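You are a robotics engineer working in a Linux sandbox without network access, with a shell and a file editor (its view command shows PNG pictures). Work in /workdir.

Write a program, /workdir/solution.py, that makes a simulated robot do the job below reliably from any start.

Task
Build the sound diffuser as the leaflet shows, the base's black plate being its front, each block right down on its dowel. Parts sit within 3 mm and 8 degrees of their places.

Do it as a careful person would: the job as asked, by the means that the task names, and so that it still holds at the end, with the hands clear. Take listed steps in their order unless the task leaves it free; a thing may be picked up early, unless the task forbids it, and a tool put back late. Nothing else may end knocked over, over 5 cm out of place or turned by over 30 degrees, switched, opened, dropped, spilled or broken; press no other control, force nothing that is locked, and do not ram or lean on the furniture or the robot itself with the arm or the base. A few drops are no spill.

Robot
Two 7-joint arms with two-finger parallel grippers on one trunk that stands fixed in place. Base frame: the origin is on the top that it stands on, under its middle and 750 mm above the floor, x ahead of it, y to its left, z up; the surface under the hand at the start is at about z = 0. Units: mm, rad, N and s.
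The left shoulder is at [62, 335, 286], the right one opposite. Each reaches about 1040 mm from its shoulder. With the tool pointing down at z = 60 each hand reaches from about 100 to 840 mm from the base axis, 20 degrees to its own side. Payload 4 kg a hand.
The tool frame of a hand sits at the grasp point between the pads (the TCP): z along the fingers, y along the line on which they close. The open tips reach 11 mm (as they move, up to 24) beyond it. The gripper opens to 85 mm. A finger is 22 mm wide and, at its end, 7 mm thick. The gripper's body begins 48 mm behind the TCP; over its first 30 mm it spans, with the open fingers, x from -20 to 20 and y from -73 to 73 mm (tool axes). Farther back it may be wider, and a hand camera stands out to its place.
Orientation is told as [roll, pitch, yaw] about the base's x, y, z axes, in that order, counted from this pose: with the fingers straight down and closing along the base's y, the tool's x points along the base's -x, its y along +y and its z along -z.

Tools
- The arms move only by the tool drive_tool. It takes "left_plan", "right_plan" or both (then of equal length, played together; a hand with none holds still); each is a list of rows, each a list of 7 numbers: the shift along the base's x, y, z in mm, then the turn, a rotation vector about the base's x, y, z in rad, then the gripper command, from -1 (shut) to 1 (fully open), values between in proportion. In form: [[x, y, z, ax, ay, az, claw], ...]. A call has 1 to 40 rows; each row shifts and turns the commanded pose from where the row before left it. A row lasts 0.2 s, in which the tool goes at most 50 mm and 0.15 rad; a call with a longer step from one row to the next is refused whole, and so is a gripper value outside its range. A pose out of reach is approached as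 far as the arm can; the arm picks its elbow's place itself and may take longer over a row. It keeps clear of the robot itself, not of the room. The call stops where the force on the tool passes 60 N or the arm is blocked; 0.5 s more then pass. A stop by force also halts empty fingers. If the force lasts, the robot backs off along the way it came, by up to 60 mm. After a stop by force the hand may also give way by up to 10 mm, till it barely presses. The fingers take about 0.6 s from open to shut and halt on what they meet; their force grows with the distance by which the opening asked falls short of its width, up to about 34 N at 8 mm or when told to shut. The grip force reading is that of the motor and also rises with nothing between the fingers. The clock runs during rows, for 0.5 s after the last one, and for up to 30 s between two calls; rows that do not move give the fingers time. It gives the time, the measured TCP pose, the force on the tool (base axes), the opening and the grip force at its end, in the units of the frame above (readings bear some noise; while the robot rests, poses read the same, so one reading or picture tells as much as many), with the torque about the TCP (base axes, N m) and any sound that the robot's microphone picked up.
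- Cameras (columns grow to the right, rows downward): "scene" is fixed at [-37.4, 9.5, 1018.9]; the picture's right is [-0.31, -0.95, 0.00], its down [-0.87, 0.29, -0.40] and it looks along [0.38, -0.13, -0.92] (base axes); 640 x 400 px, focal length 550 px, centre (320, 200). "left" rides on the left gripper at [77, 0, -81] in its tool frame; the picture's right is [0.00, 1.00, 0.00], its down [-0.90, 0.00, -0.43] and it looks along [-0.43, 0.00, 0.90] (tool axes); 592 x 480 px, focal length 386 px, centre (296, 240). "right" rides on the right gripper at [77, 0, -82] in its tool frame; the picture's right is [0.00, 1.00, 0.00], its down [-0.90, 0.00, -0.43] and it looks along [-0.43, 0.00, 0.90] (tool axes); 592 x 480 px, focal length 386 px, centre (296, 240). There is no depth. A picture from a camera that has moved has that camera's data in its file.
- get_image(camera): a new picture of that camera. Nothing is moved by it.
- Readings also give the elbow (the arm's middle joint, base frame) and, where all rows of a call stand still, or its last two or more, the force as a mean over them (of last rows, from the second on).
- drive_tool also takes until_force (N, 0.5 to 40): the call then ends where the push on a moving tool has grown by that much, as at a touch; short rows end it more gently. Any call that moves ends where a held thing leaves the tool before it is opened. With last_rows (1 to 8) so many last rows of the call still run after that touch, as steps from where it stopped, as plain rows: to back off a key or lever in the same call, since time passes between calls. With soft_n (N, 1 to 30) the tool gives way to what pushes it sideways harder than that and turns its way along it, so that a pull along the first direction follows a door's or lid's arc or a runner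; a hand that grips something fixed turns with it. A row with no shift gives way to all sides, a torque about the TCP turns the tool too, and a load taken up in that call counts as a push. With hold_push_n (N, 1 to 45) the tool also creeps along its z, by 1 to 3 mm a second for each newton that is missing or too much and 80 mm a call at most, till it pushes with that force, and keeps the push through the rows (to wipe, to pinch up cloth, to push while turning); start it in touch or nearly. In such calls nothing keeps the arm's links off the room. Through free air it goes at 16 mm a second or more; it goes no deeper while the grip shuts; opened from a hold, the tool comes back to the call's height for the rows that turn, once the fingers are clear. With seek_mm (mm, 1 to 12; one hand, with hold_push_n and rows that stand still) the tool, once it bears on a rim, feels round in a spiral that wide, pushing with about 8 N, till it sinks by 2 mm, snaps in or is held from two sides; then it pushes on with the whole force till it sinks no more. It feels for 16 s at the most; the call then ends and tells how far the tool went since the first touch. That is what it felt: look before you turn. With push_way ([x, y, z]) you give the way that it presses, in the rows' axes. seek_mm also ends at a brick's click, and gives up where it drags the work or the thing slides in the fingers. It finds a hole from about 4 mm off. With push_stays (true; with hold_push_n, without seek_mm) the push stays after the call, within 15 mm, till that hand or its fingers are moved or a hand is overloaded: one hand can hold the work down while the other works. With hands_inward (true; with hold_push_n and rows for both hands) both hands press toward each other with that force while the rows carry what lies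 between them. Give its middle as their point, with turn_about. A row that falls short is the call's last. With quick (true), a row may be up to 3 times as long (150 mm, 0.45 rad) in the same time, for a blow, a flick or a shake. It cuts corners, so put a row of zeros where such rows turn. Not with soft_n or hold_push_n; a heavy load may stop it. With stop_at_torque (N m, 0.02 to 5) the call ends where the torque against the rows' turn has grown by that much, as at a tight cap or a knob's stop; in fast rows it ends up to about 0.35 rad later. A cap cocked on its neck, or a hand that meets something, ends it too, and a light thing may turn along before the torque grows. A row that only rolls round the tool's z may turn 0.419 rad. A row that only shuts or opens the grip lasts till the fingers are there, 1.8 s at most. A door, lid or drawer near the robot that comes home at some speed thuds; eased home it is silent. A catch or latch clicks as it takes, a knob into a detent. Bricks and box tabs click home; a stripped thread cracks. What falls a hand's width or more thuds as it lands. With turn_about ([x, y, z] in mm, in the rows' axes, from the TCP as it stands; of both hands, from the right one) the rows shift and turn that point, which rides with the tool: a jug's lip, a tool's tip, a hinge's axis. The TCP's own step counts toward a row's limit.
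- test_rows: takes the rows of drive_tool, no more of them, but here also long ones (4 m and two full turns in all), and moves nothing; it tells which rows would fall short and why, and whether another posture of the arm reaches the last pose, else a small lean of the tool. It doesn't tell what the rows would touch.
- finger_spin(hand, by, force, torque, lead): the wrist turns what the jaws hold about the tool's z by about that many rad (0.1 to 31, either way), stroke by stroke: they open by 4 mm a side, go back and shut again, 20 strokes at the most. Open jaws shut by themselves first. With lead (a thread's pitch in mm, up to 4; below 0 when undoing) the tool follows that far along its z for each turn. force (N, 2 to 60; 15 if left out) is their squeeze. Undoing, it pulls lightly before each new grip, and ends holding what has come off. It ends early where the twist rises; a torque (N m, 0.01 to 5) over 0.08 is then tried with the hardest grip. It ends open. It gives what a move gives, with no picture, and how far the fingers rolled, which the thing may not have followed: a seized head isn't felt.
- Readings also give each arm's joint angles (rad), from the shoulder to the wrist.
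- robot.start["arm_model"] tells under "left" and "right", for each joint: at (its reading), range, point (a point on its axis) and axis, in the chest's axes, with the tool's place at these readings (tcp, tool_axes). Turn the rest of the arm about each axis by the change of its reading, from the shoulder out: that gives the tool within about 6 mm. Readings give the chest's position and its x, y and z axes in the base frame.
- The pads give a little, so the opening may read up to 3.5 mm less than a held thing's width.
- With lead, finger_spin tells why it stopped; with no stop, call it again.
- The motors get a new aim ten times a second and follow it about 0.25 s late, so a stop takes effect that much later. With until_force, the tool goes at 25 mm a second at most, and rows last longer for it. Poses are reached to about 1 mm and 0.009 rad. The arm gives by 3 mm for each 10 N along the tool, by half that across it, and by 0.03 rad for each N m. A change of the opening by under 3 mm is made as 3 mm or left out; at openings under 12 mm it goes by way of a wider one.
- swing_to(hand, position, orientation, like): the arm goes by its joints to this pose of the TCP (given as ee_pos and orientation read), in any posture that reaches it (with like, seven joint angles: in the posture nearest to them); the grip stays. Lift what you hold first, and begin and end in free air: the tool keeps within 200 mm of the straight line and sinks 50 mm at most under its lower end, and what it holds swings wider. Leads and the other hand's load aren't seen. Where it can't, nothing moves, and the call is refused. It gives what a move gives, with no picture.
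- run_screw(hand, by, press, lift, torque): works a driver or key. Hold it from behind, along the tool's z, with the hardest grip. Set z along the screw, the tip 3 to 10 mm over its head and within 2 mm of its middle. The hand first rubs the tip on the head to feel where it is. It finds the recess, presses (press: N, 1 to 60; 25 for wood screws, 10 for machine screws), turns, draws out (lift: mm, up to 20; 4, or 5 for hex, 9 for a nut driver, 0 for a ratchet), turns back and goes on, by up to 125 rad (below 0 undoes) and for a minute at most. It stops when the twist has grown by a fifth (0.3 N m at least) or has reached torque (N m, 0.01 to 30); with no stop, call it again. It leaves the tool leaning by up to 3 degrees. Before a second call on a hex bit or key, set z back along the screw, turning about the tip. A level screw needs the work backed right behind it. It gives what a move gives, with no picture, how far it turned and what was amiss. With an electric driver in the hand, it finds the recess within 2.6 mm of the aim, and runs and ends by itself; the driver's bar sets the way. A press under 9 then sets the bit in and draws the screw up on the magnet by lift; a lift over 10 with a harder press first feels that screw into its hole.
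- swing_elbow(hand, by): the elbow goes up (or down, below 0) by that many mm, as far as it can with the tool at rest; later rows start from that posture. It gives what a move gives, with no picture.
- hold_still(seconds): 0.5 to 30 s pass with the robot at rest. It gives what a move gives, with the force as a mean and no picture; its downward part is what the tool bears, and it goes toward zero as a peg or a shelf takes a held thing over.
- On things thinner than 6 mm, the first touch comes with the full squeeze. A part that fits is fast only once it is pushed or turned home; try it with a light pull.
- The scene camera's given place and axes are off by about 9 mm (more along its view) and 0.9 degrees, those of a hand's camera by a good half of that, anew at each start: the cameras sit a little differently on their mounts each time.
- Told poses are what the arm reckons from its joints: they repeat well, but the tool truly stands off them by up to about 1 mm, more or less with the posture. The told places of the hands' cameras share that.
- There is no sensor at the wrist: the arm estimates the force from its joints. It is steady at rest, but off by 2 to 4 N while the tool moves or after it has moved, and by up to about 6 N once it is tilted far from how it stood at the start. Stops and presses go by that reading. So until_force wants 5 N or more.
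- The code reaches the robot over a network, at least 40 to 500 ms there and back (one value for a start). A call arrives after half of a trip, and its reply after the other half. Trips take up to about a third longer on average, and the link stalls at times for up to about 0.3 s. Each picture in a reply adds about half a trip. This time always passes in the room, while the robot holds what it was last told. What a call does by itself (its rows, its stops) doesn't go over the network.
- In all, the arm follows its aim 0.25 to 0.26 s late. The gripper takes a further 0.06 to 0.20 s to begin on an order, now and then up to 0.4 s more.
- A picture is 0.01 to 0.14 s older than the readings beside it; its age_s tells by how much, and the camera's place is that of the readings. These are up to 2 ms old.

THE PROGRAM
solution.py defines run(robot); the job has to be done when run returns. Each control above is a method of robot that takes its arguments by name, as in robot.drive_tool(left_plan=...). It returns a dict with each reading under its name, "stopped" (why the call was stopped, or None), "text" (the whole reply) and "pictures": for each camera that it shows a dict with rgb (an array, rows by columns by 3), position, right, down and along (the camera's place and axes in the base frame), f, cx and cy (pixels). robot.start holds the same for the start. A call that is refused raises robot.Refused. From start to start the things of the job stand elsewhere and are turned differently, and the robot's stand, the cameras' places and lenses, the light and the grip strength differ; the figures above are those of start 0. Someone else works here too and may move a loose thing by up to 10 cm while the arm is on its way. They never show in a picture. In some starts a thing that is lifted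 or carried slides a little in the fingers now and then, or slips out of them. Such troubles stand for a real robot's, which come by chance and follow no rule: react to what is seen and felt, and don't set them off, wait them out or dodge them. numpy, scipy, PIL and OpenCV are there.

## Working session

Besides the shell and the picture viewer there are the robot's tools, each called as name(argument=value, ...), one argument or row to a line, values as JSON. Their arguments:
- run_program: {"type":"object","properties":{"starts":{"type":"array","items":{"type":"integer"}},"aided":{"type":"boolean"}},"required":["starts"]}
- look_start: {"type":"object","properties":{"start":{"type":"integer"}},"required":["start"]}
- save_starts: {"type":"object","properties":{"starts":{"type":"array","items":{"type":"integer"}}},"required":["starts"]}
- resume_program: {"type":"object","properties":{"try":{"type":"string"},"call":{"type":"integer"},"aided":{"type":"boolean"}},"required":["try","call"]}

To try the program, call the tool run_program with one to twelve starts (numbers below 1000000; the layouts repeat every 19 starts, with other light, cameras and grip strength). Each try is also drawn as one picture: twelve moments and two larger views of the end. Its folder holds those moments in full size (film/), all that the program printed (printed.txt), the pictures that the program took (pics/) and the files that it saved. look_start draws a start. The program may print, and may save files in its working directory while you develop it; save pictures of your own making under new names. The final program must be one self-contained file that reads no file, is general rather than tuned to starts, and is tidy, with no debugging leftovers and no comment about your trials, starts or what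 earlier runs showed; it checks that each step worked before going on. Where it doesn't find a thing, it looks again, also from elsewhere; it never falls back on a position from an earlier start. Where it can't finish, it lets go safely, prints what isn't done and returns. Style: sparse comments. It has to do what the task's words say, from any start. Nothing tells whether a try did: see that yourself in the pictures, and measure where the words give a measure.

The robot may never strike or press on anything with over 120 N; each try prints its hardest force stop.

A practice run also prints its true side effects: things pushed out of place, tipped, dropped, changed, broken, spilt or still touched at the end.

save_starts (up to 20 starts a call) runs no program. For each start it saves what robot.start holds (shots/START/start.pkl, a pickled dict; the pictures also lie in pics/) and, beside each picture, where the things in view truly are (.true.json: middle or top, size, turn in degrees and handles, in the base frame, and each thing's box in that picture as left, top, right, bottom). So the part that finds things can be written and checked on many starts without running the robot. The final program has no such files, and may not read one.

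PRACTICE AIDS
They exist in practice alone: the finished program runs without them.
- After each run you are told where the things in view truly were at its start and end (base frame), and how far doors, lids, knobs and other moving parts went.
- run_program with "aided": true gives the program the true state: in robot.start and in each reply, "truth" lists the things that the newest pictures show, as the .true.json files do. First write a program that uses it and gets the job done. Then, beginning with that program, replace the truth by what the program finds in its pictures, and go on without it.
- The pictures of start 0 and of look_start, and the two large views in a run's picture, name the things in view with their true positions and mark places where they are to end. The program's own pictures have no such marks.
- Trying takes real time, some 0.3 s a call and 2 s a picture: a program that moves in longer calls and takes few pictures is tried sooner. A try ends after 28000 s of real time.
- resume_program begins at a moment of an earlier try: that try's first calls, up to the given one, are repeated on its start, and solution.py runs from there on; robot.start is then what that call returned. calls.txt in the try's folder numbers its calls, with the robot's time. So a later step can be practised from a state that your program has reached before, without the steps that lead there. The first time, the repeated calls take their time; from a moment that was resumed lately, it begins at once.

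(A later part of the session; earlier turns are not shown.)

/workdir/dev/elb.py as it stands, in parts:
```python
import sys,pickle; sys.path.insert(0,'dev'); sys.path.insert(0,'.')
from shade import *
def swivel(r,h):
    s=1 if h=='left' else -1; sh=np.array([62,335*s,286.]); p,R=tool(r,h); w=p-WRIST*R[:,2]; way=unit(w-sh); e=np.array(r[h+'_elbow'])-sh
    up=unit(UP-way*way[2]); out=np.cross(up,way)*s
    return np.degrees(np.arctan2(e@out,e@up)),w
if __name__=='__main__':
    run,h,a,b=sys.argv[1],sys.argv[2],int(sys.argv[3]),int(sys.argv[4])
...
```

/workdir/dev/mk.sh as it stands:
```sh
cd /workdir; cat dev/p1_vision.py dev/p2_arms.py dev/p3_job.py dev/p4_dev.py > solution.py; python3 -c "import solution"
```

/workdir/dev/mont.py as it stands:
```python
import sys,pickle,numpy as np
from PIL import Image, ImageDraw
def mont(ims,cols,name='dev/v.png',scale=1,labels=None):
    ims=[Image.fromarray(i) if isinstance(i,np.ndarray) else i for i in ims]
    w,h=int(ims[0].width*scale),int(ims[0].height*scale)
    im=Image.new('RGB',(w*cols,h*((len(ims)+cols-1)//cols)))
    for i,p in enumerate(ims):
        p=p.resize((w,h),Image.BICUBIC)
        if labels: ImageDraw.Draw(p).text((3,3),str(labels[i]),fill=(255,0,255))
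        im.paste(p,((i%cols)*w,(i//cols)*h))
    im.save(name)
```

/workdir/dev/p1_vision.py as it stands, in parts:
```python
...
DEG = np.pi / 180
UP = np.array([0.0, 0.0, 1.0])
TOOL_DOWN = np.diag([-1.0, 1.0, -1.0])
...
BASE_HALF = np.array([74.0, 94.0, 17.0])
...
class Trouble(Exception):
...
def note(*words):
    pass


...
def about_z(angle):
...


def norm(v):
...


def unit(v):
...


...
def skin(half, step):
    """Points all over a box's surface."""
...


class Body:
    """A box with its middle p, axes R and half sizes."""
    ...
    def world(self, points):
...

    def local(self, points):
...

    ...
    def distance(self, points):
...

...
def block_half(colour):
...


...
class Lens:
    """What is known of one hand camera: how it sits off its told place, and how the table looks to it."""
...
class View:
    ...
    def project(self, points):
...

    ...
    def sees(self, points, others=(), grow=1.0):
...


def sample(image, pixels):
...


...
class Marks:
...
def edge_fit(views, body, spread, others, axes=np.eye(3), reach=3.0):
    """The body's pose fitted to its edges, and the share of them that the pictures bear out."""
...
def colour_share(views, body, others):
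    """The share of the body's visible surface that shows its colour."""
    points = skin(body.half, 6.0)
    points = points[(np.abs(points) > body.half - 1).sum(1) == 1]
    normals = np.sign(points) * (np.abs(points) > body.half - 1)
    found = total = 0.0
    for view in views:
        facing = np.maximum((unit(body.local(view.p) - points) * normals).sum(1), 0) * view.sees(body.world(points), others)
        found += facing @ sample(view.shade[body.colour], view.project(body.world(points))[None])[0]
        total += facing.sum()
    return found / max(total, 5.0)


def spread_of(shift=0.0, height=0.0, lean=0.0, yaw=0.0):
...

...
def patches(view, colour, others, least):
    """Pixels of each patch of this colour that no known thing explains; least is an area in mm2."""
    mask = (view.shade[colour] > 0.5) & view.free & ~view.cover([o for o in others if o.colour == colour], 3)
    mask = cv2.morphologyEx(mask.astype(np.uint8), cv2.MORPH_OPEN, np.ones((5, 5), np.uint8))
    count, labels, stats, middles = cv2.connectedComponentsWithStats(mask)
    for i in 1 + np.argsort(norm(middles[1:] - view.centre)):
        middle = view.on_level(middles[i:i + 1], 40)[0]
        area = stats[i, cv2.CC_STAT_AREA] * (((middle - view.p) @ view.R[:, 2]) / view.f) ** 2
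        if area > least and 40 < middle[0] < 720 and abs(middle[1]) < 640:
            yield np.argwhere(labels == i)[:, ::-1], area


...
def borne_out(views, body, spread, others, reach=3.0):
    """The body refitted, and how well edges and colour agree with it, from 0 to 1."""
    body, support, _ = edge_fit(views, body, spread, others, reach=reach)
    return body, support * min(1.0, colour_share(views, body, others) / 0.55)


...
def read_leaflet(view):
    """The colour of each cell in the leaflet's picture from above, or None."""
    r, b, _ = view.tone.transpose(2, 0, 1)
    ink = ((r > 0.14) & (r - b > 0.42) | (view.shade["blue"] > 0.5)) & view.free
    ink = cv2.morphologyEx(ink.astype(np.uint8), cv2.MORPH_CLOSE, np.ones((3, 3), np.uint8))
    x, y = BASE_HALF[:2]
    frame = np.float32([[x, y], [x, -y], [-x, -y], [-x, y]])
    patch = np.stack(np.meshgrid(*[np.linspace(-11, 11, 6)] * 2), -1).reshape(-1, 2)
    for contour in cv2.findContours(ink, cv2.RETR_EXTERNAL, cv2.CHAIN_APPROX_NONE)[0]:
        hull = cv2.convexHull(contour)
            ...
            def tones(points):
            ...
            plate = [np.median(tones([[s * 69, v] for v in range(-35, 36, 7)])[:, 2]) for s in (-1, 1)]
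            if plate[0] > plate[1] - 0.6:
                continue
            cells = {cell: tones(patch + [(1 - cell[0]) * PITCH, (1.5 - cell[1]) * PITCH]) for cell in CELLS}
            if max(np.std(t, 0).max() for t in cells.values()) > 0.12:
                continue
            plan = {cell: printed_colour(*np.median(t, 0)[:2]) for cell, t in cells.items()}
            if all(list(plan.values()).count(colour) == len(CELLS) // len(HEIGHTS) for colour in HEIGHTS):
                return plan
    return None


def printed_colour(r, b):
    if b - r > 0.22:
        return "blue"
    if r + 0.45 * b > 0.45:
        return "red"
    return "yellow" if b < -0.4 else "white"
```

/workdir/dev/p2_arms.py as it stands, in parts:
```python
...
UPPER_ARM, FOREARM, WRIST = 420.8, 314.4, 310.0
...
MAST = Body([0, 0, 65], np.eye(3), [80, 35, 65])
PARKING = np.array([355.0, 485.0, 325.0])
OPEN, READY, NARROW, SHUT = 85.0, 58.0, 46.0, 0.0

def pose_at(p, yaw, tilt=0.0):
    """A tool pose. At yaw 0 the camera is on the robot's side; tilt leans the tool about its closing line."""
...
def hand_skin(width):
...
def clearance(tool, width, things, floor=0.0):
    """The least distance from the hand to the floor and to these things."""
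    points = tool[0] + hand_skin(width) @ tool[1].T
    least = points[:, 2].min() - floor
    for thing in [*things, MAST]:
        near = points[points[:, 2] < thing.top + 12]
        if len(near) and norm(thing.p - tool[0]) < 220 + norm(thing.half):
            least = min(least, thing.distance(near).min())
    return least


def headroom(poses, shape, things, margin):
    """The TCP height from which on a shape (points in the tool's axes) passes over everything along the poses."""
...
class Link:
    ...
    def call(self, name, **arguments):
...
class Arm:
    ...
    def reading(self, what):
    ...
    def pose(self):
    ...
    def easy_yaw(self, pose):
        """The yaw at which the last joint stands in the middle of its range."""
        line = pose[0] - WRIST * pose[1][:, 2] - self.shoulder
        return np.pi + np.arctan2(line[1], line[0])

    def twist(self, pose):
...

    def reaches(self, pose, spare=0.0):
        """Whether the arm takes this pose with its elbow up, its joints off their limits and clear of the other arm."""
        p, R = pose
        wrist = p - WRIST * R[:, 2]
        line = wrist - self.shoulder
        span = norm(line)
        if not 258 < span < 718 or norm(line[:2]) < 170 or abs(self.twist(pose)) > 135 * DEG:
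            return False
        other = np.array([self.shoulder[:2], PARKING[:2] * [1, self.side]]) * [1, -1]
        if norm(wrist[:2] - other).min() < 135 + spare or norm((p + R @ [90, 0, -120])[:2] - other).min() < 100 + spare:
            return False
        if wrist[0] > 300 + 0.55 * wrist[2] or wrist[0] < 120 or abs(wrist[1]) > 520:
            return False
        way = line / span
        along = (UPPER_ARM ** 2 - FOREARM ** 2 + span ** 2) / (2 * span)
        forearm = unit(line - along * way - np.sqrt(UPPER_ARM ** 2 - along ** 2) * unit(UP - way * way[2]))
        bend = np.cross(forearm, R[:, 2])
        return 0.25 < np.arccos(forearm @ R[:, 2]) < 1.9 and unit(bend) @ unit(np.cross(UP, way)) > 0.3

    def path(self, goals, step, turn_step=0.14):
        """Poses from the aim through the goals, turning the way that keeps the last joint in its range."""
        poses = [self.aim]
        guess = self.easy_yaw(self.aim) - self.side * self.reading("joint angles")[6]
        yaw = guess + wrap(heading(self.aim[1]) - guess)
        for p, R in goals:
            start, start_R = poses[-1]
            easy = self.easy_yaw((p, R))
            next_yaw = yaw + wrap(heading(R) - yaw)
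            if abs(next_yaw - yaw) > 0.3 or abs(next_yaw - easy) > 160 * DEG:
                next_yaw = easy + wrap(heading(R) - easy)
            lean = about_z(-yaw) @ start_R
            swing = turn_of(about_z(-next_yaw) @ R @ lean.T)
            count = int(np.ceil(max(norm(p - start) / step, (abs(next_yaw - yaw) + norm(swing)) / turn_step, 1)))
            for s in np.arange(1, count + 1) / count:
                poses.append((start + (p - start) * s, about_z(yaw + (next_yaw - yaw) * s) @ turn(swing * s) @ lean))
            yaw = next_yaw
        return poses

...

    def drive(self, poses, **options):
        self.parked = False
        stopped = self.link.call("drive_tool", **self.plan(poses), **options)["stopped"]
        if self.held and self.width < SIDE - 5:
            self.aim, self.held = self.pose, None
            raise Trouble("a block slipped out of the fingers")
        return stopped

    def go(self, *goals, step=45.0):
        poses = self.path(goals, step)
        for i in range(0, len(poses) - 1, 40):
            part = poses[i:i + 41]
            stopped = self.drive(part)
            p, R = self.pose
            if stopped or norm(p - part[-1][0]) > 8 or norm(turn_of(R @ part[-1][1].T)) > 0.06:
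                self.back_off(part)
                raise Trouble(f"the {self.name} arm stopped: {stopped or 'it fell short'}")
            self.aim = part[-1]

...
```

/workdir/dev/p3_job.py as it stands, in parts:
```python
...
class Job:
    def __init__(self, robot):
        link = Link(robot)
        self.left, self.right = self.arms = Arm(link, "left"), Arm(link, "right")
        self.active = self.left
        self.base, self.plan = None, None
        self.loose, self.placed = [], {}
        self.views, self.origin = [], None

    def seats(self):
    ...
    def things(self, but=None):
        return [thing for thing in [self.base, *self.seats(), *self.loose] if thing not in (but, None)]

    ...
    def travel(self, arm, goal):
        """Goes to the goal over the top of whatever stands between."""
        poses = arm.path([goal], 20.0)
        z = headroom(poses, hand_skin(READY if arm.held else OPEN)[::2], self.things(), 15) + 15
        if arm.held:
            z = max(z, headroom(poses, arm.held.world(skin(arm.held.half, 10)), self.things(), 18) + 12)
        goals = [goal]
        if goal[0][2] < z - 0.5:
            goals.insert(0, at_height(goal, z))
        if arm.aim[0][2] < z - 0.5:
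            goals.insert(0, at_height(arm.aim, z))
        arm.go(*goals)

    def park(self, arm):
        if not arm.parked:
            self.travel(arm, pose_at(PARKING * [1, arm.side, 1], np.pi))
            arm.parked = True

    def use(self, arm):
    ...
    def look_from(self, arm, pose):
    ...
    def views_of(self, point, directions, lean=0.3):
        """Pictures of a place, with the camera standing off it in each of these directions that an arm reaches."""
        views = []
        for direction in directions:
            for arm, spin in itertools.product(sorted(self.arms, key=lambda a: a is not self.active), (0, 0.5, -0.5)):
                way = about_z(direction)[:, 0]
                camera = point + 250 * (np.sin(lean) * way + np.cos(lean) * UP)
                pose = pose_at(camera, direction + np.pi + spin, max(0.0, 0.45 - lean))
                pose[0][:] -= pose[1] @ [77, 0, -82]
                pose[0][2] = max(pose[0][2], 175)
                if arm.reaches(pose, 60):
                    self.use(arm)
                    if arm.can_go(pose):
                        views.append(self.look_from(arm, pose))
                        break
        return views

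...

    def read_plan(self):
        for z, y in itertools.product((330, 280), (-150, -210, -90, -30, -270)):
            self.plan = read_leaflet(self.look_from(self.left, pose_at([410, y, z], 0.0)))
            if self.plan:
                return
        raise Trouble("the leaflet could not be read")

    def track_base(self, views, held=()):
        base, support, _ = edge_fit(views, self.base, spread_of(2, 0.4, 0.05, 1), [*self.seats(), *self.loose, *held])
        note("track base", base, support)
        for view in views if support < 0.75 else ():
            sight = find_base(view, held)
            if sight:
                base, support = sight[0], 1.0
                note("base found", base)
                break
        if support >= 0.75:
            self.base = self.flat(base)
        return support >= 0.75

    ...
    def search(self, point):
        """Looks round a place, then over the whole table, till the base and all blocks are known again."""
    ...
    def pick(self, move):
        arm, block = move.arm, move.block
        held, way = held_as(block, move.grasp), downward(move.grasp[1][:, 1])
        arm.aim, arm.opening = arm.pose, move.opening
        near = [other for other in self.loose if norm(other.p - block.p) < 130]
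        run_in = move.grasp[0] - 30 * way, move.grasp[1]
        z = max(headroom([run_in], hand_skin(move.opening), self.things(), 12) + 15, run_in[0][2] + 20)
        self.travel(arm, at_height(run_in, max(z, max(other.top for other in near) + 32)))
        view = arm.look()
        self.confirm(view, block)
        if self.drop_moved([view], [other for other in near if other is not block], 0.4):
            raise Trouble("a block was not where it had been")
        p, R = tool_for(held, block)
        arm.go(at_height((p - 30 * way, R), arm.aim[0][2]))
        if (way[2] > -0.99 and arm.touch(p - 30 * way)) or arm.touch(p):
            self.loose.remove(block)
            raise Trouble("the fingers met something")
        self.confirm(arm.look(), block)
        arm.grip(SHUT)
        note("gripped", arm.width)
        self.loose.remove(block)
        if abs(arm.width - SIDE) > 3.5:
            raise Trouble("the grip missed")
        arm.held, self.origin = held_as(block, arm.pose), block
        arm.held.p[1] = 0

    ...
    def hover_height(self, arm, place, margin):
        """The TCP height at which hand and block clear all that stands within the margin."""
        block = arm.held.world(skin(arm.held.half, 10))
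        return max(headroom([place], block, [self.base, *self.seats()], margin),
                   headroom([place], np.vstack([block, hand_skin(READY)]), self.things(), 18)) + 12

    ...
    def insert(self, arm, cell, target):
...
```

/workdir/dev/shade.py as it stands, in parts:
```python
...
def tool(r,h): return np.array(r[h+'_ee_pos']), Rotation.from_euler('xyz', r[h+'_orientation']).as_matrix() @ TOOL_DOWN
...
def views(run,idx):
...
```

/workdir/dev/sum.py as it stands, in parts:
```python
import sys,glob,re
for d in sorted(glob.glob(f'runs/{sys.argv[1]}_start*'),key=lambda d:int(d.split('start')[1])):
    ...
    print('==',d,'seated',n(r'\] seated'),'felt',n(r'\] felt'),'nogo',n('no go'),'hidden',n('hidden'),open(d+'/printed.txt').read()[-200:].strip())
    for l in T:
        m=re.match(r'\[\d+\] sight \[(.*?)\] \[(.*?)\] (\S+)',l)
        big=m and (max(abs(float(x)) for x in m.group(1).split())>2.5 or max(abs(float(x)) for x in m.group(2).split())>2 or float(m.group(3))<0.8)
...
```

View /workdir/dev/v.png

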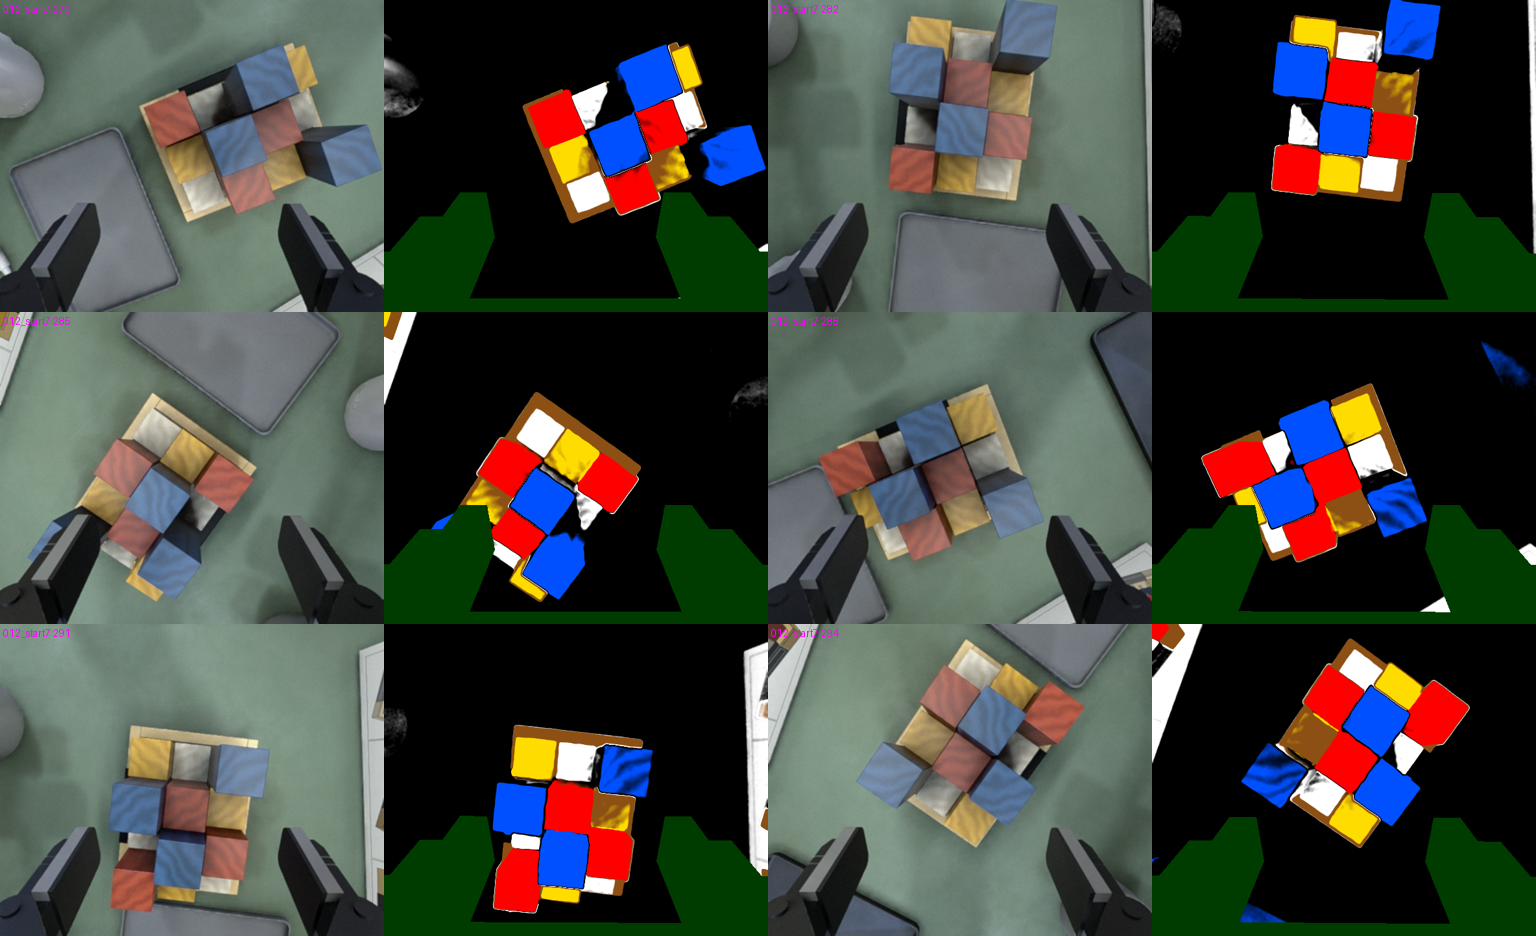

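```bash
cd /workdir && cat > dev/t6.py <<'E'
import sys,pickle,glob,re; sys.path.insert(0,'dev'); sys.path.insert(0,'.')
from shade import *
out=[]
def body(t):
    c=t['name'].split()[0]
    if t['name']=='diffuser base': 
        R=about_z((t['yaw']+90)*DEG); return Body(np.array(t['centre'])-[0,0,4]+R@[0.8,0,0],R,BASE_HALF,'wood')
    if t['name'].endswith(' block') and t['tilt']<3: return Body(t['centre'],about_z(t['yaw']*DEG),block_half(c),c)
for d in sorted(glob.glob('runs/01[012]_start*')+glob.glob('runs/008_start[1346]')):
    st,L=pickle.load(open(d+'/log.pkl','rb')); T=open(d+'/notes.txt').read()
    lens={h:Lens() for h in('left','right')}
    for h in lens:
        m=re.search(r'calibrated %s \[(.*?)\]'%h,T)
        if m: lens[h].mount=np.array(m.group(1).split(),float)
    last=st
    for i,(n,k,r) in enumerate(L):
        if n=='drive_tool': last=r
        if n=='get_image':
            h=k['camera']; v=View(r['pictures'][h],lens[h],tool(last,h),last[h+'_gripper_width'])
            B=[b for b in map(body,r['truth']) if b]
            if any(t['name'].endswith(' block') and t['tilt']>=3 for t in r['truth']): continue
            for b in B:
                if b.colour=='wood': continue
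                pts=skin(b.half,4.0); pts=pts[(np.abs(pts)>b.half-5).sum(1)==1]; pts=pts[(np.abs(pts)>b.half-.1).any(1)]
                nrm=np.sign(pts)*(np.abs(pts)>b.half-1)
                f=np.maximum((unit(b.local(v.p)-pts)*nrm).sum(1),0)*v.sees(b.world(pts),[o for o in B if o is not b],4)
                f[f<0.3]=0
                if f.sum()<20: continue
                keep=np.flatnonzero(f); keep=np.random.choice(keep,60,p=f[keep]/f.sum())
                out.append((d[5:],i,b.colour,b.p,sample(v.tone,v.project(b.world(pts[keep]))[None])[0],last[h+'_gripper_width']))
pickle.dump(out,open('dev/tones.pkl','wb')); print(len(out))
E
python3 dev/t6.py; cat > dev/t7.py <<'E'
import pickle,numpy as np,matplotlib; matplotlib.use('Agg'); import matplotlib.pyplot as plt
D=pickle.load(open('dev/tones.pkl','rb'))
f,a=plt.subplots(1,2,figsize=(15,7))
for c,k in dict(white='k',yellow='orange',red='r',blue='b').items():
    M=np.array([np.median(d[4],0) for d in D if d[2]==c and d[5]>42])
    a[0].scatter(M[:,0],M[:,1],c=k,s=4); a[1].scatter(M[:,1],M[:,2],c=k,s=4)
for x in a: x.grid()
a[0].set_xlim(-.6,1.3); a[0].set_ylim(-1.3,.9)
plt.tight_layout(); plt.savefig('dev/v.png',dpi=85)
E
python3 dev/t7.py
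```

```text
4391Traceback (most recent call last):
  File "/workdir/dev/t7.py", line 1, in <module>
    import pickle,numpy as np,matplotlib; matplotlib.use('Agg'); import matplotlib.pyplot as plt
    ^^^^^^^^^^^^^^^^^^^^^^^^^^^^^^^^^^^^
ModuleNotFoundError: No module named 'matplotlib'
```

```bash
cd /workdir && cat > dev/t7.py <<'E'
import pickle,numpy as np,cv2
D=pickle.load(open('dev/tones.pkl','rb'))
im=np.full((700,1400,3),255,np.uint8)
A=lambda r,b:(int((r+.6)/1.9*700),int((.9-b)/2.2*700)); B=lambda b,l:(700+int((b+1.3)/2.2*700),int((1-l)/3*700))
for t in np.arange(-2,1.4,.2):
    for F in (A,B):
        lo,hi=((-.6,1.3),(-1.3,.9)) if F is A else ((-1.3,.9),(-2,1))
        if lo[0]<=t<=lo[1]: cv2.line(im,F(t,hi[0]),F(t,hi[1]),(220,220,220)); cv2.putText(im,f'{t:.1f}',F(t,hi[0]+.03),0,.35,(0,0,0))
        if hi[0]<=t<=hi[1]: cv2.line(im,F(lo[0],t),F(lo[1],t),(220,220,220)); cv2.putText(im,f'{t:.1f}',F(lo[0],t),0,.35,(0,0,0))
for c,k in dict(white=(0,0,0),yellow=(0,160,255),red=(0,0,255),blue=(255,0,0)).items():
    for d in D:
        if d[2]==c and d[5]>42:
            r,b,l=np.median(d[4],0); cv2.circle(im,A(r,b),1,k,-1); cv2.circle(im,B(b,l),1,k,-1)
cv2.imwrite('dev/v.png',im)
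E
python3 dev/t7.py
```

```text
(no output)
```

View /workdir/dev/v.png

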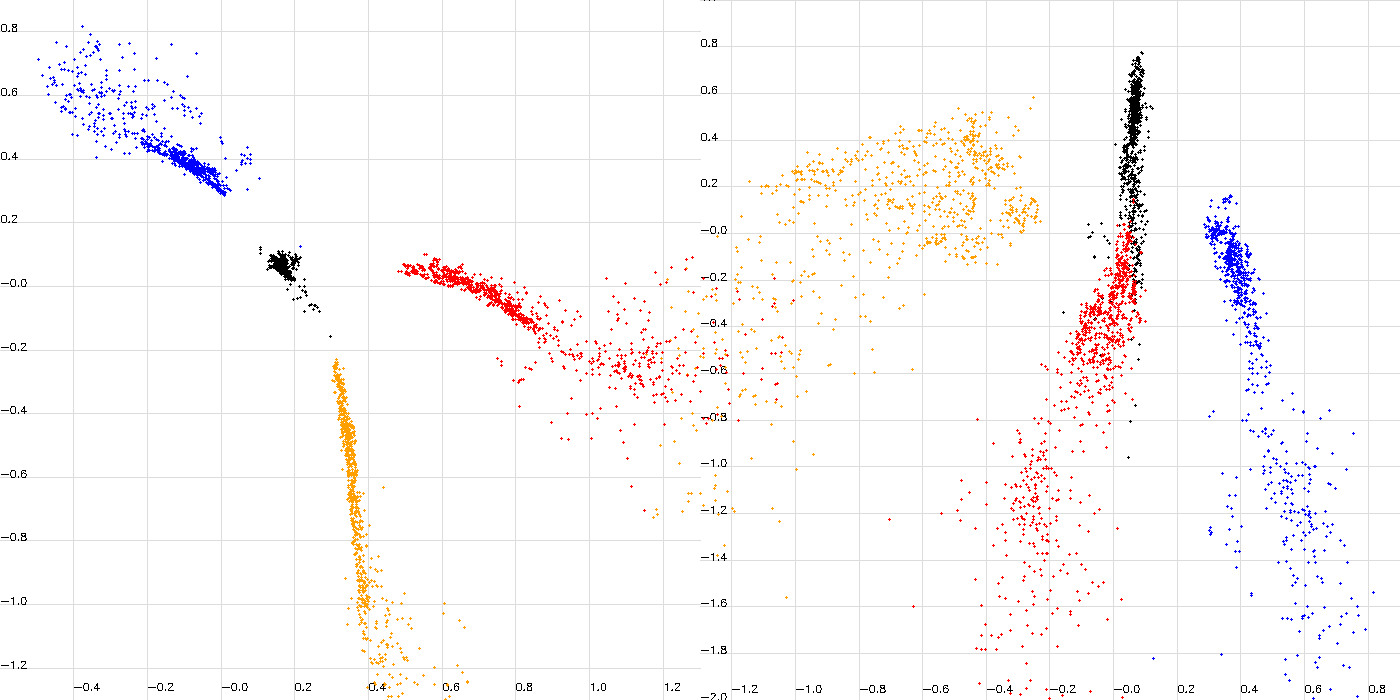

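```bash
cd /workdir && python3 dev/elb.py 012_start7 left 0 700 | awk 'NR<12 || NR%9==0' | cut -c1-170 | head -30; python3 - <<'E'
import pickle,numpy as np
st,L=pickle.load(open('/workdir/runs/012_start14/log.pkl','rb'))
for h in('left','right'): print(np.round(st['arm_model'][h]['range'],2).tolist())
E
```

```text
1 d 14 tcp [ 290. -110.  300.] hd 90 sl 20 wr [290.  -4. 591.] elb [111. 234. 692.] sw -3 [ 1.14  0.26  0.22  1.65 -0.32  0.98  0.78] 
3 d 4 tcp [290.  60. 301.] hd 90 sl 20 wr [290. 167. 591.] elb [ 57. 344. 706.] sw 1 [ 0.92 -0.04  0.29  1.98 -0.33  1.01  1.1 ] 
5 d 4 tcp [289. 240. 301.] hd 90 sl 20 wr [290. 347. 592.] elb [ -3. 400. 696.] sw 13 [ 0.77 -0.23  0.68  2.1  -0.22  1.2   1.54] 
8 d 9 tcp [ 263. -109.  171.] hd 90 sl 0 wr [ 263. -109.  481.] elb [131. 124. 646.] sw -6 [ 1.26  0.54  0.2   1.59 -0.12  1.02  0.54] 
11 d 12 tcp [ 262. -109.  171.] hd -180 sl 0 wr [ 262. -108.  481.] elb [ 78.  95. 634.] sw -19 [ 1.52  0.59  0.61  1.61 -0.37  1.06 -0.81] 
14 d 23 tcp [ 262. -108.  170.] hd -0 sl 0 wr [ 262. -108.  480.] elb [184. 149. 645.] sw 8 [ 1.    0.55 -0.21  1.59  0.13  1.01  1.89] 
16 d 5 tcp [ 409. -150.  331.] hd -0 sl 0 wr [ 410. -150.  641.] elb [245. 114. 595.] sw 9 [ 0.88  0.75 -0.17  0.69  0.12  1.71  2.15] 
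18 d 2 tcp [ 409. -210.  330.] hd -0 sl 0 wr [ 410. -210.  640.] elb [263.  30. 500.] sw 23 [ 0.99  1.04 -0.14  0.07  0.14  2.03  2.14] 
20 d 23 tcp [354. 485. 326.] hd -180 sl 0 wr [354. 485. 636.] elb [ 87. 334. 706.] sw -3 [ 0.09  0.06  0.62  1.75 -0.03  1.35  0.54] 
72 d 18 tcp [ 212. -279.  117.] hd 171 sl 1 wr [ 211. -281.  427.] elb [164.   9. 537.] sw 7 [ 1.27  0.93 -0.12  1.01  0.11  1.22 -1.22] 
74 d 1 tcp [ 212. -278.  117.] hd 171 sl 0 wr [ 211. -279.  427.] elb [164.  11. 539.] sw 8 [ 1.27  0.93 -0.12  1.02  0.11  1.21 -1.22] 
85 d 1 tcp [ 216. -126.   86.] hd 174 sl 1 wr [ 212. -126.  396.] elb [163.  92. 617.] sw 4 [ 1.18  0.67 -0.1   1.69  0.1   0.79 -1.22] 
98 d 7 tcp [298. -95. 191.] hd 84 sl 0 wr [298. -96. 501.] elb [236. 180. 638.] sw 18 [ 0.73  0.59 -0.52  1.52  0.32  1.12  0.36] 
125 d 25 tcp [354. 486. 326.] hd -180 sl 0 wr [355. 484. 635.] elb [ 83. 342. 706.] sw -1 [-0.28  0.06  0.23  1.74 -0.01  1.34  0.5 ] 
157 d 8 tcp [221. -45.  77.] hd 174 sl 7 wr [183. -42. 384.] elb [150. 130. 645.] sw 4 [ 1.17  0.55 -0.1   2.01  0.32  0.56 -1.42] 
171 d 2 tcp [ 294. -135.  167.] hd 83 sl 0 wr [ 295. -135.  477.] elb [253. 146. 611.] sw 22 [ 0.79  0.69 -0.55  1.43  0.38  1.12  0.28] 
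185 d 4 tcp [310. 174. 214.] hd -177 sl 1 wr [313. 172. 524.] elb [100. 317. 705.] sw 1 [ 0.45  0.1  -0.12  2.08  0.01  0.97 -0.62] 
199 d 10 tcp [310. 246.  76.] hd -177 sl 0 wr [312. 245. 386.] elb [209. 297. 678.] sw 3 [ 0.25  0.37 -0.08  2.4   0.08  0.38 -0.46] 
212 d 2 tcp [ 212. -164.  156.] hd 174 sl 0 wr [ 214. -165.  466.] elb [194. 110. 618.] sw 15 [ 1.04  0.67 -0.38  1.47  0.26  1.06 -1.36] 
227 d 13 tcp [304. -55. 124.] hd 173 sl 0 wr [302. -57. 434.] elb [237. 176. 635.] sw 14 [ 0.74  0.6  -0.4   1.74  0.3   0.87 -1.16] 
241 d 1 tcp [ 254. -131.  229.] hd 83 sl 0 wr [ 253. -131.  539.] elb [250. 171. 626.] sw 29 [ 0.73  0.64 -0.79  1.41  0.46  1.28  0.15] 
321 d 8 tcp [ 360. -108.  300.] hd 90 sl 20 wr [359.  -2. 591.] elb [223. 270. 669.] sw 19 [ 0.39  0.43 -0.67  1.49  0.09  1.    0.56] 
391 d 8 tcp [ 361. -110.  298.] hd 90 sl 20 wr [362.  -5. 589.] elb [280. 294. 643.] sw 34 [ 0.2   0.57 -1.06  1.48  0.39  1.06  0.33] 
512 d 4 tcp [289. 242. 298.] hd 89 sl 20 wr [289. 349. 589.] elb [  3. 430. 691.] sw 19 [-1.96  0.29 -2.1   2.07 -0.11  1.17  1.46] 
572 d 23 tcp [300. -91. 202.] hd -160 sl 12 wr [ 240. -111.  506.] elb [-31.  34. 571.] sw -52 [-1.32 -0.81 -1.86  1.55 -0.63  1.23 -0.87] 
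632 d 14 tcp [354. 488. 323.] hd 180 sl 0 wr [352. 490. 633.] elb [139. 267. 695.] sw -21 [-2.6  -0.23 -1.81  1.72 -0.23  1.38  0.84] 
[[-3.05, 3.05], [-2.2, 2.2], [-3.05, 3.05], [0.03, 2.53], [-3.05, 3.05], [-2.04, 2.04], [-3.05, 3.05]]
[[-3.05, 3.05], [-2.2, 2.2], [-3.05, 3.05], [0.03, 2.53], [-3.05, 3.05], [-2.04, 2.04], [-3.05, 3.05]]
```

```bash
cd /workdir && cat > dev/ed.py <<'E'
class Ed:
    def __init__(s,n): s.n='/workdir/dev/'+n; s.s=open(s.n).read()
    def __enter__(s): return s
    def __exit__(s,t,*a):
        if t is None: open(s.n,'w').write(s.s)
    def rep(s,old,new):
        assert s.s.count(old)==1,(s.s.count(old),old)
        s.s=s.s.replace(old,new)
    def span(s,a,b,new):
        i=s.s.index(a); j=s.s.index(b,i) if b else len(s.s)
        s.s=s.s[:i]+new+s.s[j:]
E
python3 - <<'E'
import sys; sys.path.insert(0,'dev')
from ed import Ed
with Ed('p1_vision.py') as e:
    e.rep('''        facing = np.maximum((unit(body.local(view.p) - points) * normals).sum(1), 0) * view.sees(body.world(points), others)
        found += facing @ sample(view.shade[body.colour], view.project(body.world(points))[None])[0]
''','''        facing = np.maximum((unit(body.local(view.p) - points) * normals).sum(1), 0) * view.sees(body.world(points), others)
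        shade = view.shade[body.colour] + view.shade["wood"] * (body.colour in ("white", "yellow")) / 2
        found += facing @ sample(shade, view.project(body.world(points))[None])[0]
''')
    e.rep('''"""The share of the body's visible surface that shows its colour."""''','''"""The share of the body's visible surface that shows its colour; glare makes the pale ones look like wood."""''')
    e.rep('''        if area > least and 40 < middle[0] < 720 and abs(middle[1]) < 640:
''','''        printed = any(o.colour == "paper" and o.distance(middle) < 0 for o in others)
        if area > least and 40 < middle[0] < 720 and abs(middle[1]) < 640 and not printed:
''')
    e.rep('''    body, support, _ = edge_fit(views, body, spread, others, reach=reach)
''','''    body, support, marks = edge_fit(views, body, spread, others, reach=reach)
    if len(views) > 1:
        alone = [edge_fit([view], body, spread_of(1.5, 0.5, 0.1, 1), others)[1] for view in views]
        support = max(support, np.average(alone, weights=[m.weight.sum() + 0.01 for m in marks]))
''')
    e.rep('''"""The colour of each cell in the leaflet's picture from above, or None."""''','''"""The colour of each cell in the leaflet's picture from above, and that picture's corners; or None."""''')
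    e.rep('''                return plan
''','''                return plan, np.roll(quad, k, 0)
''')
    e.rep('''def printed_colour(''','''def leaflet_body(views, quads):
    """A box whose face is the leaflet, from the corners of its picture in two views."""
    cameras = [np.c_[view.R.T, -view.R.T @ view.p] for view in views]
    points = cv2.triangulatePoints(*cameras, *(((quad - view.centre) / view.f).T for view, quad in zip(views, quads)))
    corners = (points[:3] / points[3]).T
    left = unit(np.array([1, -1, -1, 1]) @ corners * [1, 1, 0])
    out = unit(np.cross(np.array([1, 1, -1, -1]) @ corners, left))
    return Body(corners.mean(0) + 120 * left - 100 * out, np.c_[np.cross(left, out), left, out], [280, 230, 100], "paper")


def printed_colour(''')
with Ed('p2_arms.py') as e:
    e.span("    def reaches(","    def path(",'''    def line_to(self, pose):
        """From the shoulder to the wrist."""
        return pose[0] - WRIST * pose[1][:, 2] - self.shoulder

    def upper_arm(self, pose):
        """From the shoulder to the elbow at its highest."""
        span, way = norm(self.line_to(pose)), unit(self.line_to(pose))
        along = min((UPPER_ARM ** 2 - FOREARM ** 2 + span ** 2) / (2 * span), UPPER_ARM)
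        return along * way + np.sqrt(UPPER_ARM ** 2 - along ** 2) * unit(UP - way * way[2])

    def stoop(self, pose):
        """How far the upper arm leans toward the wrist. Below 0 the elbow tends to swing out."""
        return self.upper_arm(pose)[:2] @ unit(self.line_to(pose)[:2]) / UPPER_ARM

    def reaches(self, pose, spare=0.0):
        """Whether the arm takes this pose with its elbow up, its joints off their limits and clear of the other arm."""
        (p, R), line = pose, self.line_to(pose)
        wrist = self.shoulder + line
        if not 258 < norm(line) < 718 or norm(line[:2]) < 170 + spare or abs(self.twist(pose)) > 135 * DEG:
            return False
        other = np.array([self.shoulder[:2], PARKING[:2] * [1, self.side]]) * [1, -1]
        if norm(wrist[:2] - other).min() < 135 + spare or norm((p + R @ [90, 0, -120])[:2] - other).min() < 100 + spare:
            return False
        if wrist[0] > 300 + 0.55 * wrist[2] or wrist[0] < 120 or abs(wrist[1]) > 500:
            return False
        forearm = unit(line - self.upper_arm(pose))
        bend = unit(np.cross(forearm, R[:, 2]))
        return 0.25 < np.arccos(forearm @ R[:, 2]) < 1.9 and bend @ unit(np.cross(UP, line)) > 0.3

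''')
    e.rep('''        line = pose[0] - WRIST * pose[1][:, 2] - self.shoulder
        return np.pi''','''        line = self.line_to(pose)
        return np.pi''')
    e.rep('''    def drive(self, poses, **options):
        self.parked = False
''','''    def tuck_elbow(self):
        """Turns the shoulder back to the front, with the tool staying in its place."""
        p, R = self.aim
        joints, line = self.reading("joint angles"), self.line_to(self.aim)
        if abs(joints[0]) > 0.55 and p[2] > CRUISE - 10 and not self.held:
            joints[[0, 1, 2, 4]] = 0.1, self.stoop(self.aim), 0.1 + self.side * np.arctan2(line[1], line[0]), 0
            orientation = Rotation.from_matrix(R @ TOOL_DOWN).as_euler("xyz")
            with contextlib.suppress(Trouble):
                self.link.call("swing_to", hand=self.name, position=p.tolist(), orientation=orientation.tolist(),
                               like=joints.tolist())
                note("tucked", self.name, self.pose[0] - p, self.reading("joint angles"))

    def drive(self, poses, **options):
        self.parked = False
''')
    e.rep('''        for i in range(0, len(poses) - 1, 40):
            part = poses[i:i + 41]
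            stopped''','''        while len(poses) > 1:
            stoops = np.array([self.stoop(pose) for pose in poses[:41]])
            if stoops[0] < 0.08 and stoops.min() < min(stoops[0], 0) - 0.02:
                self.tuck_elbow()
            count = np.argmax(stoops < min(stoops[0] - 0.09, 0.08)) if stoops.min() < -0.02 else 0
            part, poses = poses[:(count or 40) + 1], poses[count or 40:]
            stopped''')
    e.rep("PARKING = np.array([355.0, 485.0, 325.0])\n","PARKING, CRUISE = np.array([355.0, 485.0, 325.0]), 175.0\n")
with Ed('p3_job.py') as e:
    e.rep("self.base, self.plan = None, None","self.base, self.plan, self.leaflet = None, None, None")
    e.rep("[self.base, *self.seats(), *self.loose] if thing not in (but, None)]","[self.base, self.leaflet, *self.seats(), *self.loose] if thing not in (but, None)]")
    e.rep('''        z = headroom(poses, hand_skin(READY if arm.held else OPEN)[::2], self.things(), 15) + 15
        if arm.held:
            z = max(z, headroom(poses, arm.held.world(skin(arm.held.half, 10)), self.things(), 18) + 12)
''','''        things = self.things(self.leaflet)
        z = headroom(poses, hand_skin(READY if arm.held else OPEN)[::2], things, 15) + 15
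        z = max(z, headroom(poses, arm.held.world(skin(arm.held.half, 10)), things, 18) + 12 if arm.held else CRUISE)
''')
    e.rep('''            arm.parked = True
''','''            arm.tuck_elbow()
            arm.parked = True
''')
    e.rep('''                pose[0][2] = max(pose[0][2], 175)
                if arm.reaches(pose, 60):''','''                pose[0][2] = max(pose[0][2], CRUISE)
                if arm.reaches(pose, 60) and clearance(pose, OPEN, [self.leaflet]) > 25:''')
    e.span("    def read_plan(","    def track_base(",'''    def read_plan(self):
        """Reads the leaflet from two places, which also tells where it stands."""
        readings = []
        for z, y in itertools.product((320, 280), (-150, -50, -100, -180, 0)):
            view = self.look_from(self.left, pose_at([400, y, z], 0.0))
            plan, quad = read_leaflet(view) or (None, None)
            for earlier_plan, earlier_view, earlier_quad in readings:
                if plan == earlier_plan:
                    self.plan, self.leaflet = plan, leaflet_body([earlier_view, view], [earlier_quad, quad])
                    note("leaflet", self.leaflet.world([0, -120, 100]), self.leaflet.R[:, 2], self.leaflet.R[:, 1])
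                    return
            if plan:
                readings.append((plan, view, quad))
        raise Trouble("the leaflet could not be read")

''')
    e.rep("headroom([run_in], hand_skin(move.opening), self.things(), 12)","headroom([run_in], hand_skin(move.opening), self.things(self.leaflet), 12)")
    e.rep("np.vstack([block, hand_skin(READY)]), self.things(), 18))","np.vstack([block, hand_skin(READY)]), self.things(self.leaflet), 18))")
with Ed('p2_arms.py') as e:
    e.rep("if len(near) and norm(thing.p - tool[0]) < 220 + norm(thing.half):","if len(near) and thing.distance(tool[0]) < 220:")
with Ed('sum.py') as e:
    e.rep("    for l in T:\n","""    st,L=pickle.load(open(d+'/log.pkl','rb')); R=[r for _,_,r in L if 'right_elbow' in r]
    print('    elbow',min(r['right_elbow'][1] for r in R),max(r['left_elbow'][1] for r in R),'tucks',n('tucked'),'weak',n('weak'),'minfinal',min([float(l.split()[-2]) for l in T if re.search(r'\\] (final|seated)',l)] or [9]))
    for l in T:
""")
    e.rep("import sys,glob,re","import sys,glob,re,pickle")
    e.rep("l[:230]","re.sub('; the commanded.*?one','',l)[:190]")
E
sh dev/mk.sh
```

```text
(no output)
```

run_program(
  starts=[14,5,7],
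  aided=true,
)

```text
start 14: the program ran to its end; ended at 802 s after 442 calls; force stops 0; side effects: none; picture: runs/014_start14/film.png
truly, at the start (base frame, mm): diffuser base middle [199.0, -59.0, 21.0], turned -109.0 degrees; yellow block middle [189.0, 295.0, 32.0], turned -88.0 degrees; blue block middle [331.0, 295.0, 56.0], turned -90.0 degrees; white block middle [165.0, -236.0, 20.0], turned -91.0 degrees; red block middle [260.0, 295.0, 44.0], turned -87.0 degrees; white block middle [189.0, 223.0, 20.0], turned -89.0 degrees; red block middle [236.0, -234.0, 44.0], turned -90.0 degrees; blue block middle [307.0, -233.0, 56.0], turned -92.0 degrees; yellow block middle [166.0, -308.0, 32.0], turned -87.0 degrees; blue block middle [331.0, 223.0, 56.0], turned -90.0 degrees; yellow block middle [237.0, -306.0, 32.0], turned -91.0 degrees; red block middle [260.0, 223.0, 44.0], turned -87.0 degrees; white block middle [308.0, -305.0, 20.0], turned -88.0 degrees; leaflet middle [509.0, -49.0, 133.0], turned -91.0 degrees; white lead middle [285.0, -431.0, 4.0]; purple lead middle [284.0, -491.0, 4.0]
truly, at the end (base frame, mm): diffuser base middle [199.0, -59.0, 21.0], turned -109.0 degrees; yellow block middle [182.0, 11.0, 56.0], turned -108.0 degrees; blue block middle [169.0, -27.0, 80.0], turned 161.0 degrees; white block middle [220.0, -3.0, 44.0], turned -109.0 degrees; red block middle [206.0, -40.0, 68.0], turned -108.0 degrees; white block middle [218.0, -129.0, 44.0], turned -19.0 degrees; red block middle [143.0, -103.0, 68.0], turned -109.0 degrees; blue block middle [257.0, -15.0, 80.0], turned -108.0 degrees; yellow block middle [180.0, -116.0, 56.0], turned -108.0 degrees; blue block middle [193.0, -78.0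, 80.0], turned 162.0 degrees; yellow block middle [244.0, -54.0, 56.0], turned -108.0 degrees; red block middle [231.0, -91.0, 68.0], turned -19.0 degrees; white block middle [156.0, -65.0, 44.0], turned -108.0 degrees; yellow lead middle [284.0, 499.0, 4.0]; purple lead middle [284.0, -491.0, 4.0]; blue lead middle [284.0, 439.0, 4.0]

start 5: the program ran to its end; ended at 1223 s after 678 calls; force stops 0; side effects: none; picture: runs/014_start5/film.png
truly, at the start (base frame, mm): diffuser base middle [204.0, -119.0, 21.0], turned -89.0 degrees; yellow block middle [189.0, 245.0, 32.0], turned -88.0 degrees; blue block middle [331.0, 245.0, 56.0], turned -90.0 degrees; white block middle [174.0, -295.0, 20.0], turned -86.0 degrees; red block middle [260.0, 245.0, 44.0], turned -87.0 degrees; white block middle [189.0, 173.0, 20.0], turned -89.0 degrees; red block middle [244.0, -287.0, 44.0], turned -85.0 degrees; blue block middle [315.0, -279.0, 56.0], turned -87.0 degrees; yellow block middle [182.0, -366.0, 32.0], turned -82.0 degrees; blue block middle [331.0, 173.0, 56.0], turned -90.0 degrees; yellow block middle [252.0, -359.0, 32.0], turned -86.0 degrees; red block middle [260.0, 173.0, 44.0], turned -87.0 degrees; white block middle [323.0, -351.0, 20.0], turned -83.0 degrees; leaflet middle [527.0, -109.0, 133.0], turned -98.0 degrees; white lead middle [285.0, -481.0, 4.0]; purple lead middle [284.0, -541.0, 4.0]
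truly, at the end (base frame, mm): diffuser base middle [204.0, -119.0, 21.0], turned -90.0 degrees; yellow block middle [205.0, -179.0, 56.0], turned -90.0 degrees; blue block middle [331.0, 245.0, 56.0], turned -90.0 degrees; white block middle [165.0, -138.0, 44.0], turned -179.0 degrees; red block middle [205.0, -98.0, 68.0], turned -89.0 degrees; white block middle [205.0, -58.0, 44.0], turned -90.0 degrees; red block middle [165.0, -178.0, 68.0], turned -85.0 degrees; blue block middle [245.0, -59.0, 80.0], turned -90.0 degrees; yellow block middle [165.0, -59.0, 56.0], turned 0.0 degrees; blue block middle [315.0, 79.0, 19.0], turned -135.0 degrees; yellow block middle [245.0, -99.0, 56.0], turned -87.0 degrees; red block middle [245.0, -139.0, 68.0], turned 0.0 degrees; white block middle [245.0, -179.0, 44.0], turned 2.0 degrees; white lead middle [285.0, -481.0, 4.0]; yellow lead middle [284.0, 449.0, 4.0]; purple lead middle [284.0, -541.0, 4.0]
Not finished: a block did not go down. Not done (row from the back, column from the left): [(2, 3), (3, 2)]

start 7: the program ran to its end; ended at 488 s after 308 calls; force stops 0; side effects: none; picture: runs/014_start7/film.png
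truly, at the start (base frame, mm): diffuser base middle [256.0, -110.0, 21.0], turned -97.0 degrees; yellow block middle [239.0, 245.0, 32.0], turned -88.0 degrees; white block middle [211.0, -278.0, 20.0], turned -99.0 degrees; red block middle [310.0, 245.0, 44.0], turned -87.0 degrees; white block middle [239.0, 173.0, 20.0], turned -89.0 degrees; red block middle [281.0, -287.0, 44.0], turned -98.0 degrees; blue block middle [352.0, -297.0, 56.0], turned -100.0 degrees; yellow block middle [202.0, -350.0, 32.0], turned -95.0 degrees; blue block middle [381.0, 173.0, 56.0], turned -90.0 degrees; yellow block middle [272.0, -359.0, 32.0], turned -99.0 degrees; red block middle [310.0, 173.0, 44.0], turned -87.0 degrees; white block middle [342.0, -368.0, 20.0], turned -96.0 degrees; leaflet middle [585.0, -115.0, 133.0], turned -85.0 degrees; purple lead middle [334.0, -541.0, 4.0]; orange lead middle [334.0, -601.0, 4.0]; white lead middle [335.0, -481.0, 4.0]
truly, at the end (base frame, mm): diffuser base middle [256.0, -110.0, 21.0], turned -97.0 degrees; yellow block middle [250.0, -169.0, 56.0], turned -97.0 degrees; blue block middle [254.0, -130.0, 80.0], turned 173.0 degrees; white block middle [215.0, -125.0, 44.0], turned -96.0 degrees; red block middle [211.0, -165.0, 68.0], turned -97.0 degrees; white block middle [264.0, -50.0, 44.0], turned -97.0 degrees; red block middle [294.0, -134.0, 68.0], turned 173.0 degrees; blue block middle [220.0, -86.0, 80.0], turned -97.0 degrees; yellow block middle [299.0, -95.0, 56.0], turned -97.0 degrees; blue block middle [304.0, -55.0, 80.0], turned -97.0 degrees; yellow block middle [224.0, -46.0, 56.0], turned -7.0 degrees; red block middle [260.0, -90.0, 68.0], turned -97.0 degrees; white block middle [290.0,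 -174.0, 44.0], turned -7.0 degrees; white lead middle [335.0, -481.0, 4.0]; yellow lead middle [334.0, 449.0, 4.0]; purple lead middle [334.0, -541.0, 4.0]
```

```bash
cd /workdir && python3 dev/sum.py 014 | cut -c1-200 | head -90; grep -h leaflet runs/014*/notes.txt
```

```text
== runs/014_start5 seated 10 felt 18 nogo 0 hidden 2 Not finished: a block did not go down. Not done (row from the back, column from the left): [(2, 3), (3, 2)]
    elbow -376.1 507.1 tucks 10 weak 0 minfinal 0.98
    [236] STOP drive_tool stopped in row 4 (left hand): the held thing left the tool [[331.90 171.40 233.80]] 
    [236] TROUBLE a block slipped out of the fingers
    [262] closer <blue [228.8 173.9  24. ] yaw 69.0 lean 89.8 err [-0.2 -1.1  1. ] -0.0 t90> 1.00 3
    [289] set down [0.   0.   0.53]
    [309] felt True 12.03
    [320] felt True 12.61
    [331] felt True 13.40
    [331] TROUBLE a block did not go down
    [337] set down [0.   0.   0.98]
    [374] felt True 13.32
    [385] felt True 12.72
    [396] sight [-0.14 -0.07  0.23] [-0.11  2.31  0.  ] 1.00 <blue [ 204.7 -138.7   93.5] yaw 90.5 lean 2.3 err [ 0.7 -0.7 -0.5] 0.5 t178>
    [398] felt True 12.54
    [398] TROUBLE a block did not go down
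    [402] sight [-3.4   0.29 -0.74] [ 0.06 -3.95  0.  ] 0.98 <blue [358.5 -62.3  77.8] yaw 44.9 lean 3.9 err [-0.5 -0.3 -1.2] -0.1 t176>
    [404] set down [ 0.    0.   -1.03]
    [441] felt True 13.47
    [445] sight [-1.27  0.16 -0.53] [-0.24 -2.04  0.04] 1.00 <blue [ 204.3 -143.5  196.3] yaw 91.3 lean 2.7 err [ 0.3 -0.5 -0.7] 0.3 t177>
    [452] felt True 12.62
    [463] sight [ 0.22 -0.07 -0.05] [-0.11  2.29 -0.03] 1.00 <blue [ 205.2 -138.5   93.1] yaw 90.4 lean 2.2 err [ 0.2 -0.5 -0.9] 0.4 t178>
    [465] felt True 12.38
    [465] TROUBLE a block did not go down
    [469] sight [-2.19  0.18 -0.51] [ 0.23 -2.41  0.  ] 0.98 <blue [316.4  16.9  77.4] yaw 44.5 lean 3.4 err [-0.6 -1.1 -0.6] 0.5 t177>
    [471] set down [ 0.    0.   -0.49]
    [510] felt True 13.24
    [521] felt True 12.57
    [532] felt True 12.65
    [532] TROUBLE a block did not go down
    [538] set down [ 0.    0.   -0.18]
    [575] felt True 12.86
    [590] felt True 12.38
    [605] felt True 12.44
    [605] TROUBLE a block did not go down
    [611] set down [ 0.    0.   -0.47]
    [648] felt True 12.25
    [659] felt True 12.97
    [674] felt True 12.14
    [674] TROUBLE a block did not go down
    [677] STOP drive_tool stopped in row 9 (right hand): the held thing left the tool [[359.20 -19.30 142.80]] 
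== runs/014_start7 seated 12 felt 1 nogo 0 hidden 2 
    elbow -423.1 352.9 tucks 8 weak 0 minfinal 0.93
    [67] sight [-0.77 -1.    2.52] [-0.11 -0.67  0.17] 0.94 <white [263.3 -49.1 155.2] yaw 173.1 lean 1.0 err [ 0.3 -0.1  0.2] 0.1 t0>
    [197] STOP drive_tool stopped in row 3 (left hand): it sank and bears again, or is held from two sides [[260.40 -90.40 101.40]] 
    [198] felt True -1.03
== runs/014_start14 seated 12 felt 3 nogo 0 hidden 4 
    elbow -361.2 423.0 tucks 9 weak 0 minfinal 0.92
    [90] sight [-0.17 -1.09  2.81] [ 0.16 -3.97 -0.25] 1.00 <white [158.9 -67.  153.3] yaw -17.8 lean 4.0 err [ 0.9 -2.   0.3] 0.2 t4>
    [228] sight [-0.59  0.15  4.36] [-0.1  -0.31 -0.04] 0.97 <blue [258.8 -17.5  79.9] yaw -18.0 lean 0.3 err [ 1.8 -1.5 -0.1] 0.0 t0>
    [230] felt True 1.46
    [258] STOP drive_tool stopped in row 4 (left hand): the held thing left the tool [[332.10 294.20 222.00]] 
    [258] TROUBLE a block slipped out of the fingers
    [300] closer <blue [396.6 291.6  26.6] yaw 85.2 lean 81.0 err [ 0.6  0.6 -0.4] 0.2 t99> 1.00 4
    [326] set down [ 0.    0.   -0.47]
    [355] sight [-4.61 -0.22  5.78] [ 0.27 -7.16 -0.34] 1.00 <blue [173.3 113.6  78. ] yaw -45.1 lean 7.2 err [-1.7  0.6 -1. ] 0.9 t9>
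    [357] set down [ 0.    0.   -0.39]
    [377] felt False -5.00
    [386] STOP drive_tool stopped in row 3 (left hand): it sank and bears again, or is held from two sides [[171.30 -29.30 121.90]] 
    [387] felt False -5.00
[23] leaflet [ 447.05 -175.37   59.91] [-0.87 -0.02  0.49] [-0.02  1.    0.  ]
[23] leaflet [ 446.64 -226.65   60.88] [-0.87  0.11  0.49] [0.13 0.99 0.  ]
[23] leaflet [ 534.76 -247.59   59.44] [-0.88 -0.07  0.47] [-0.08  1.   -0.  ]
```

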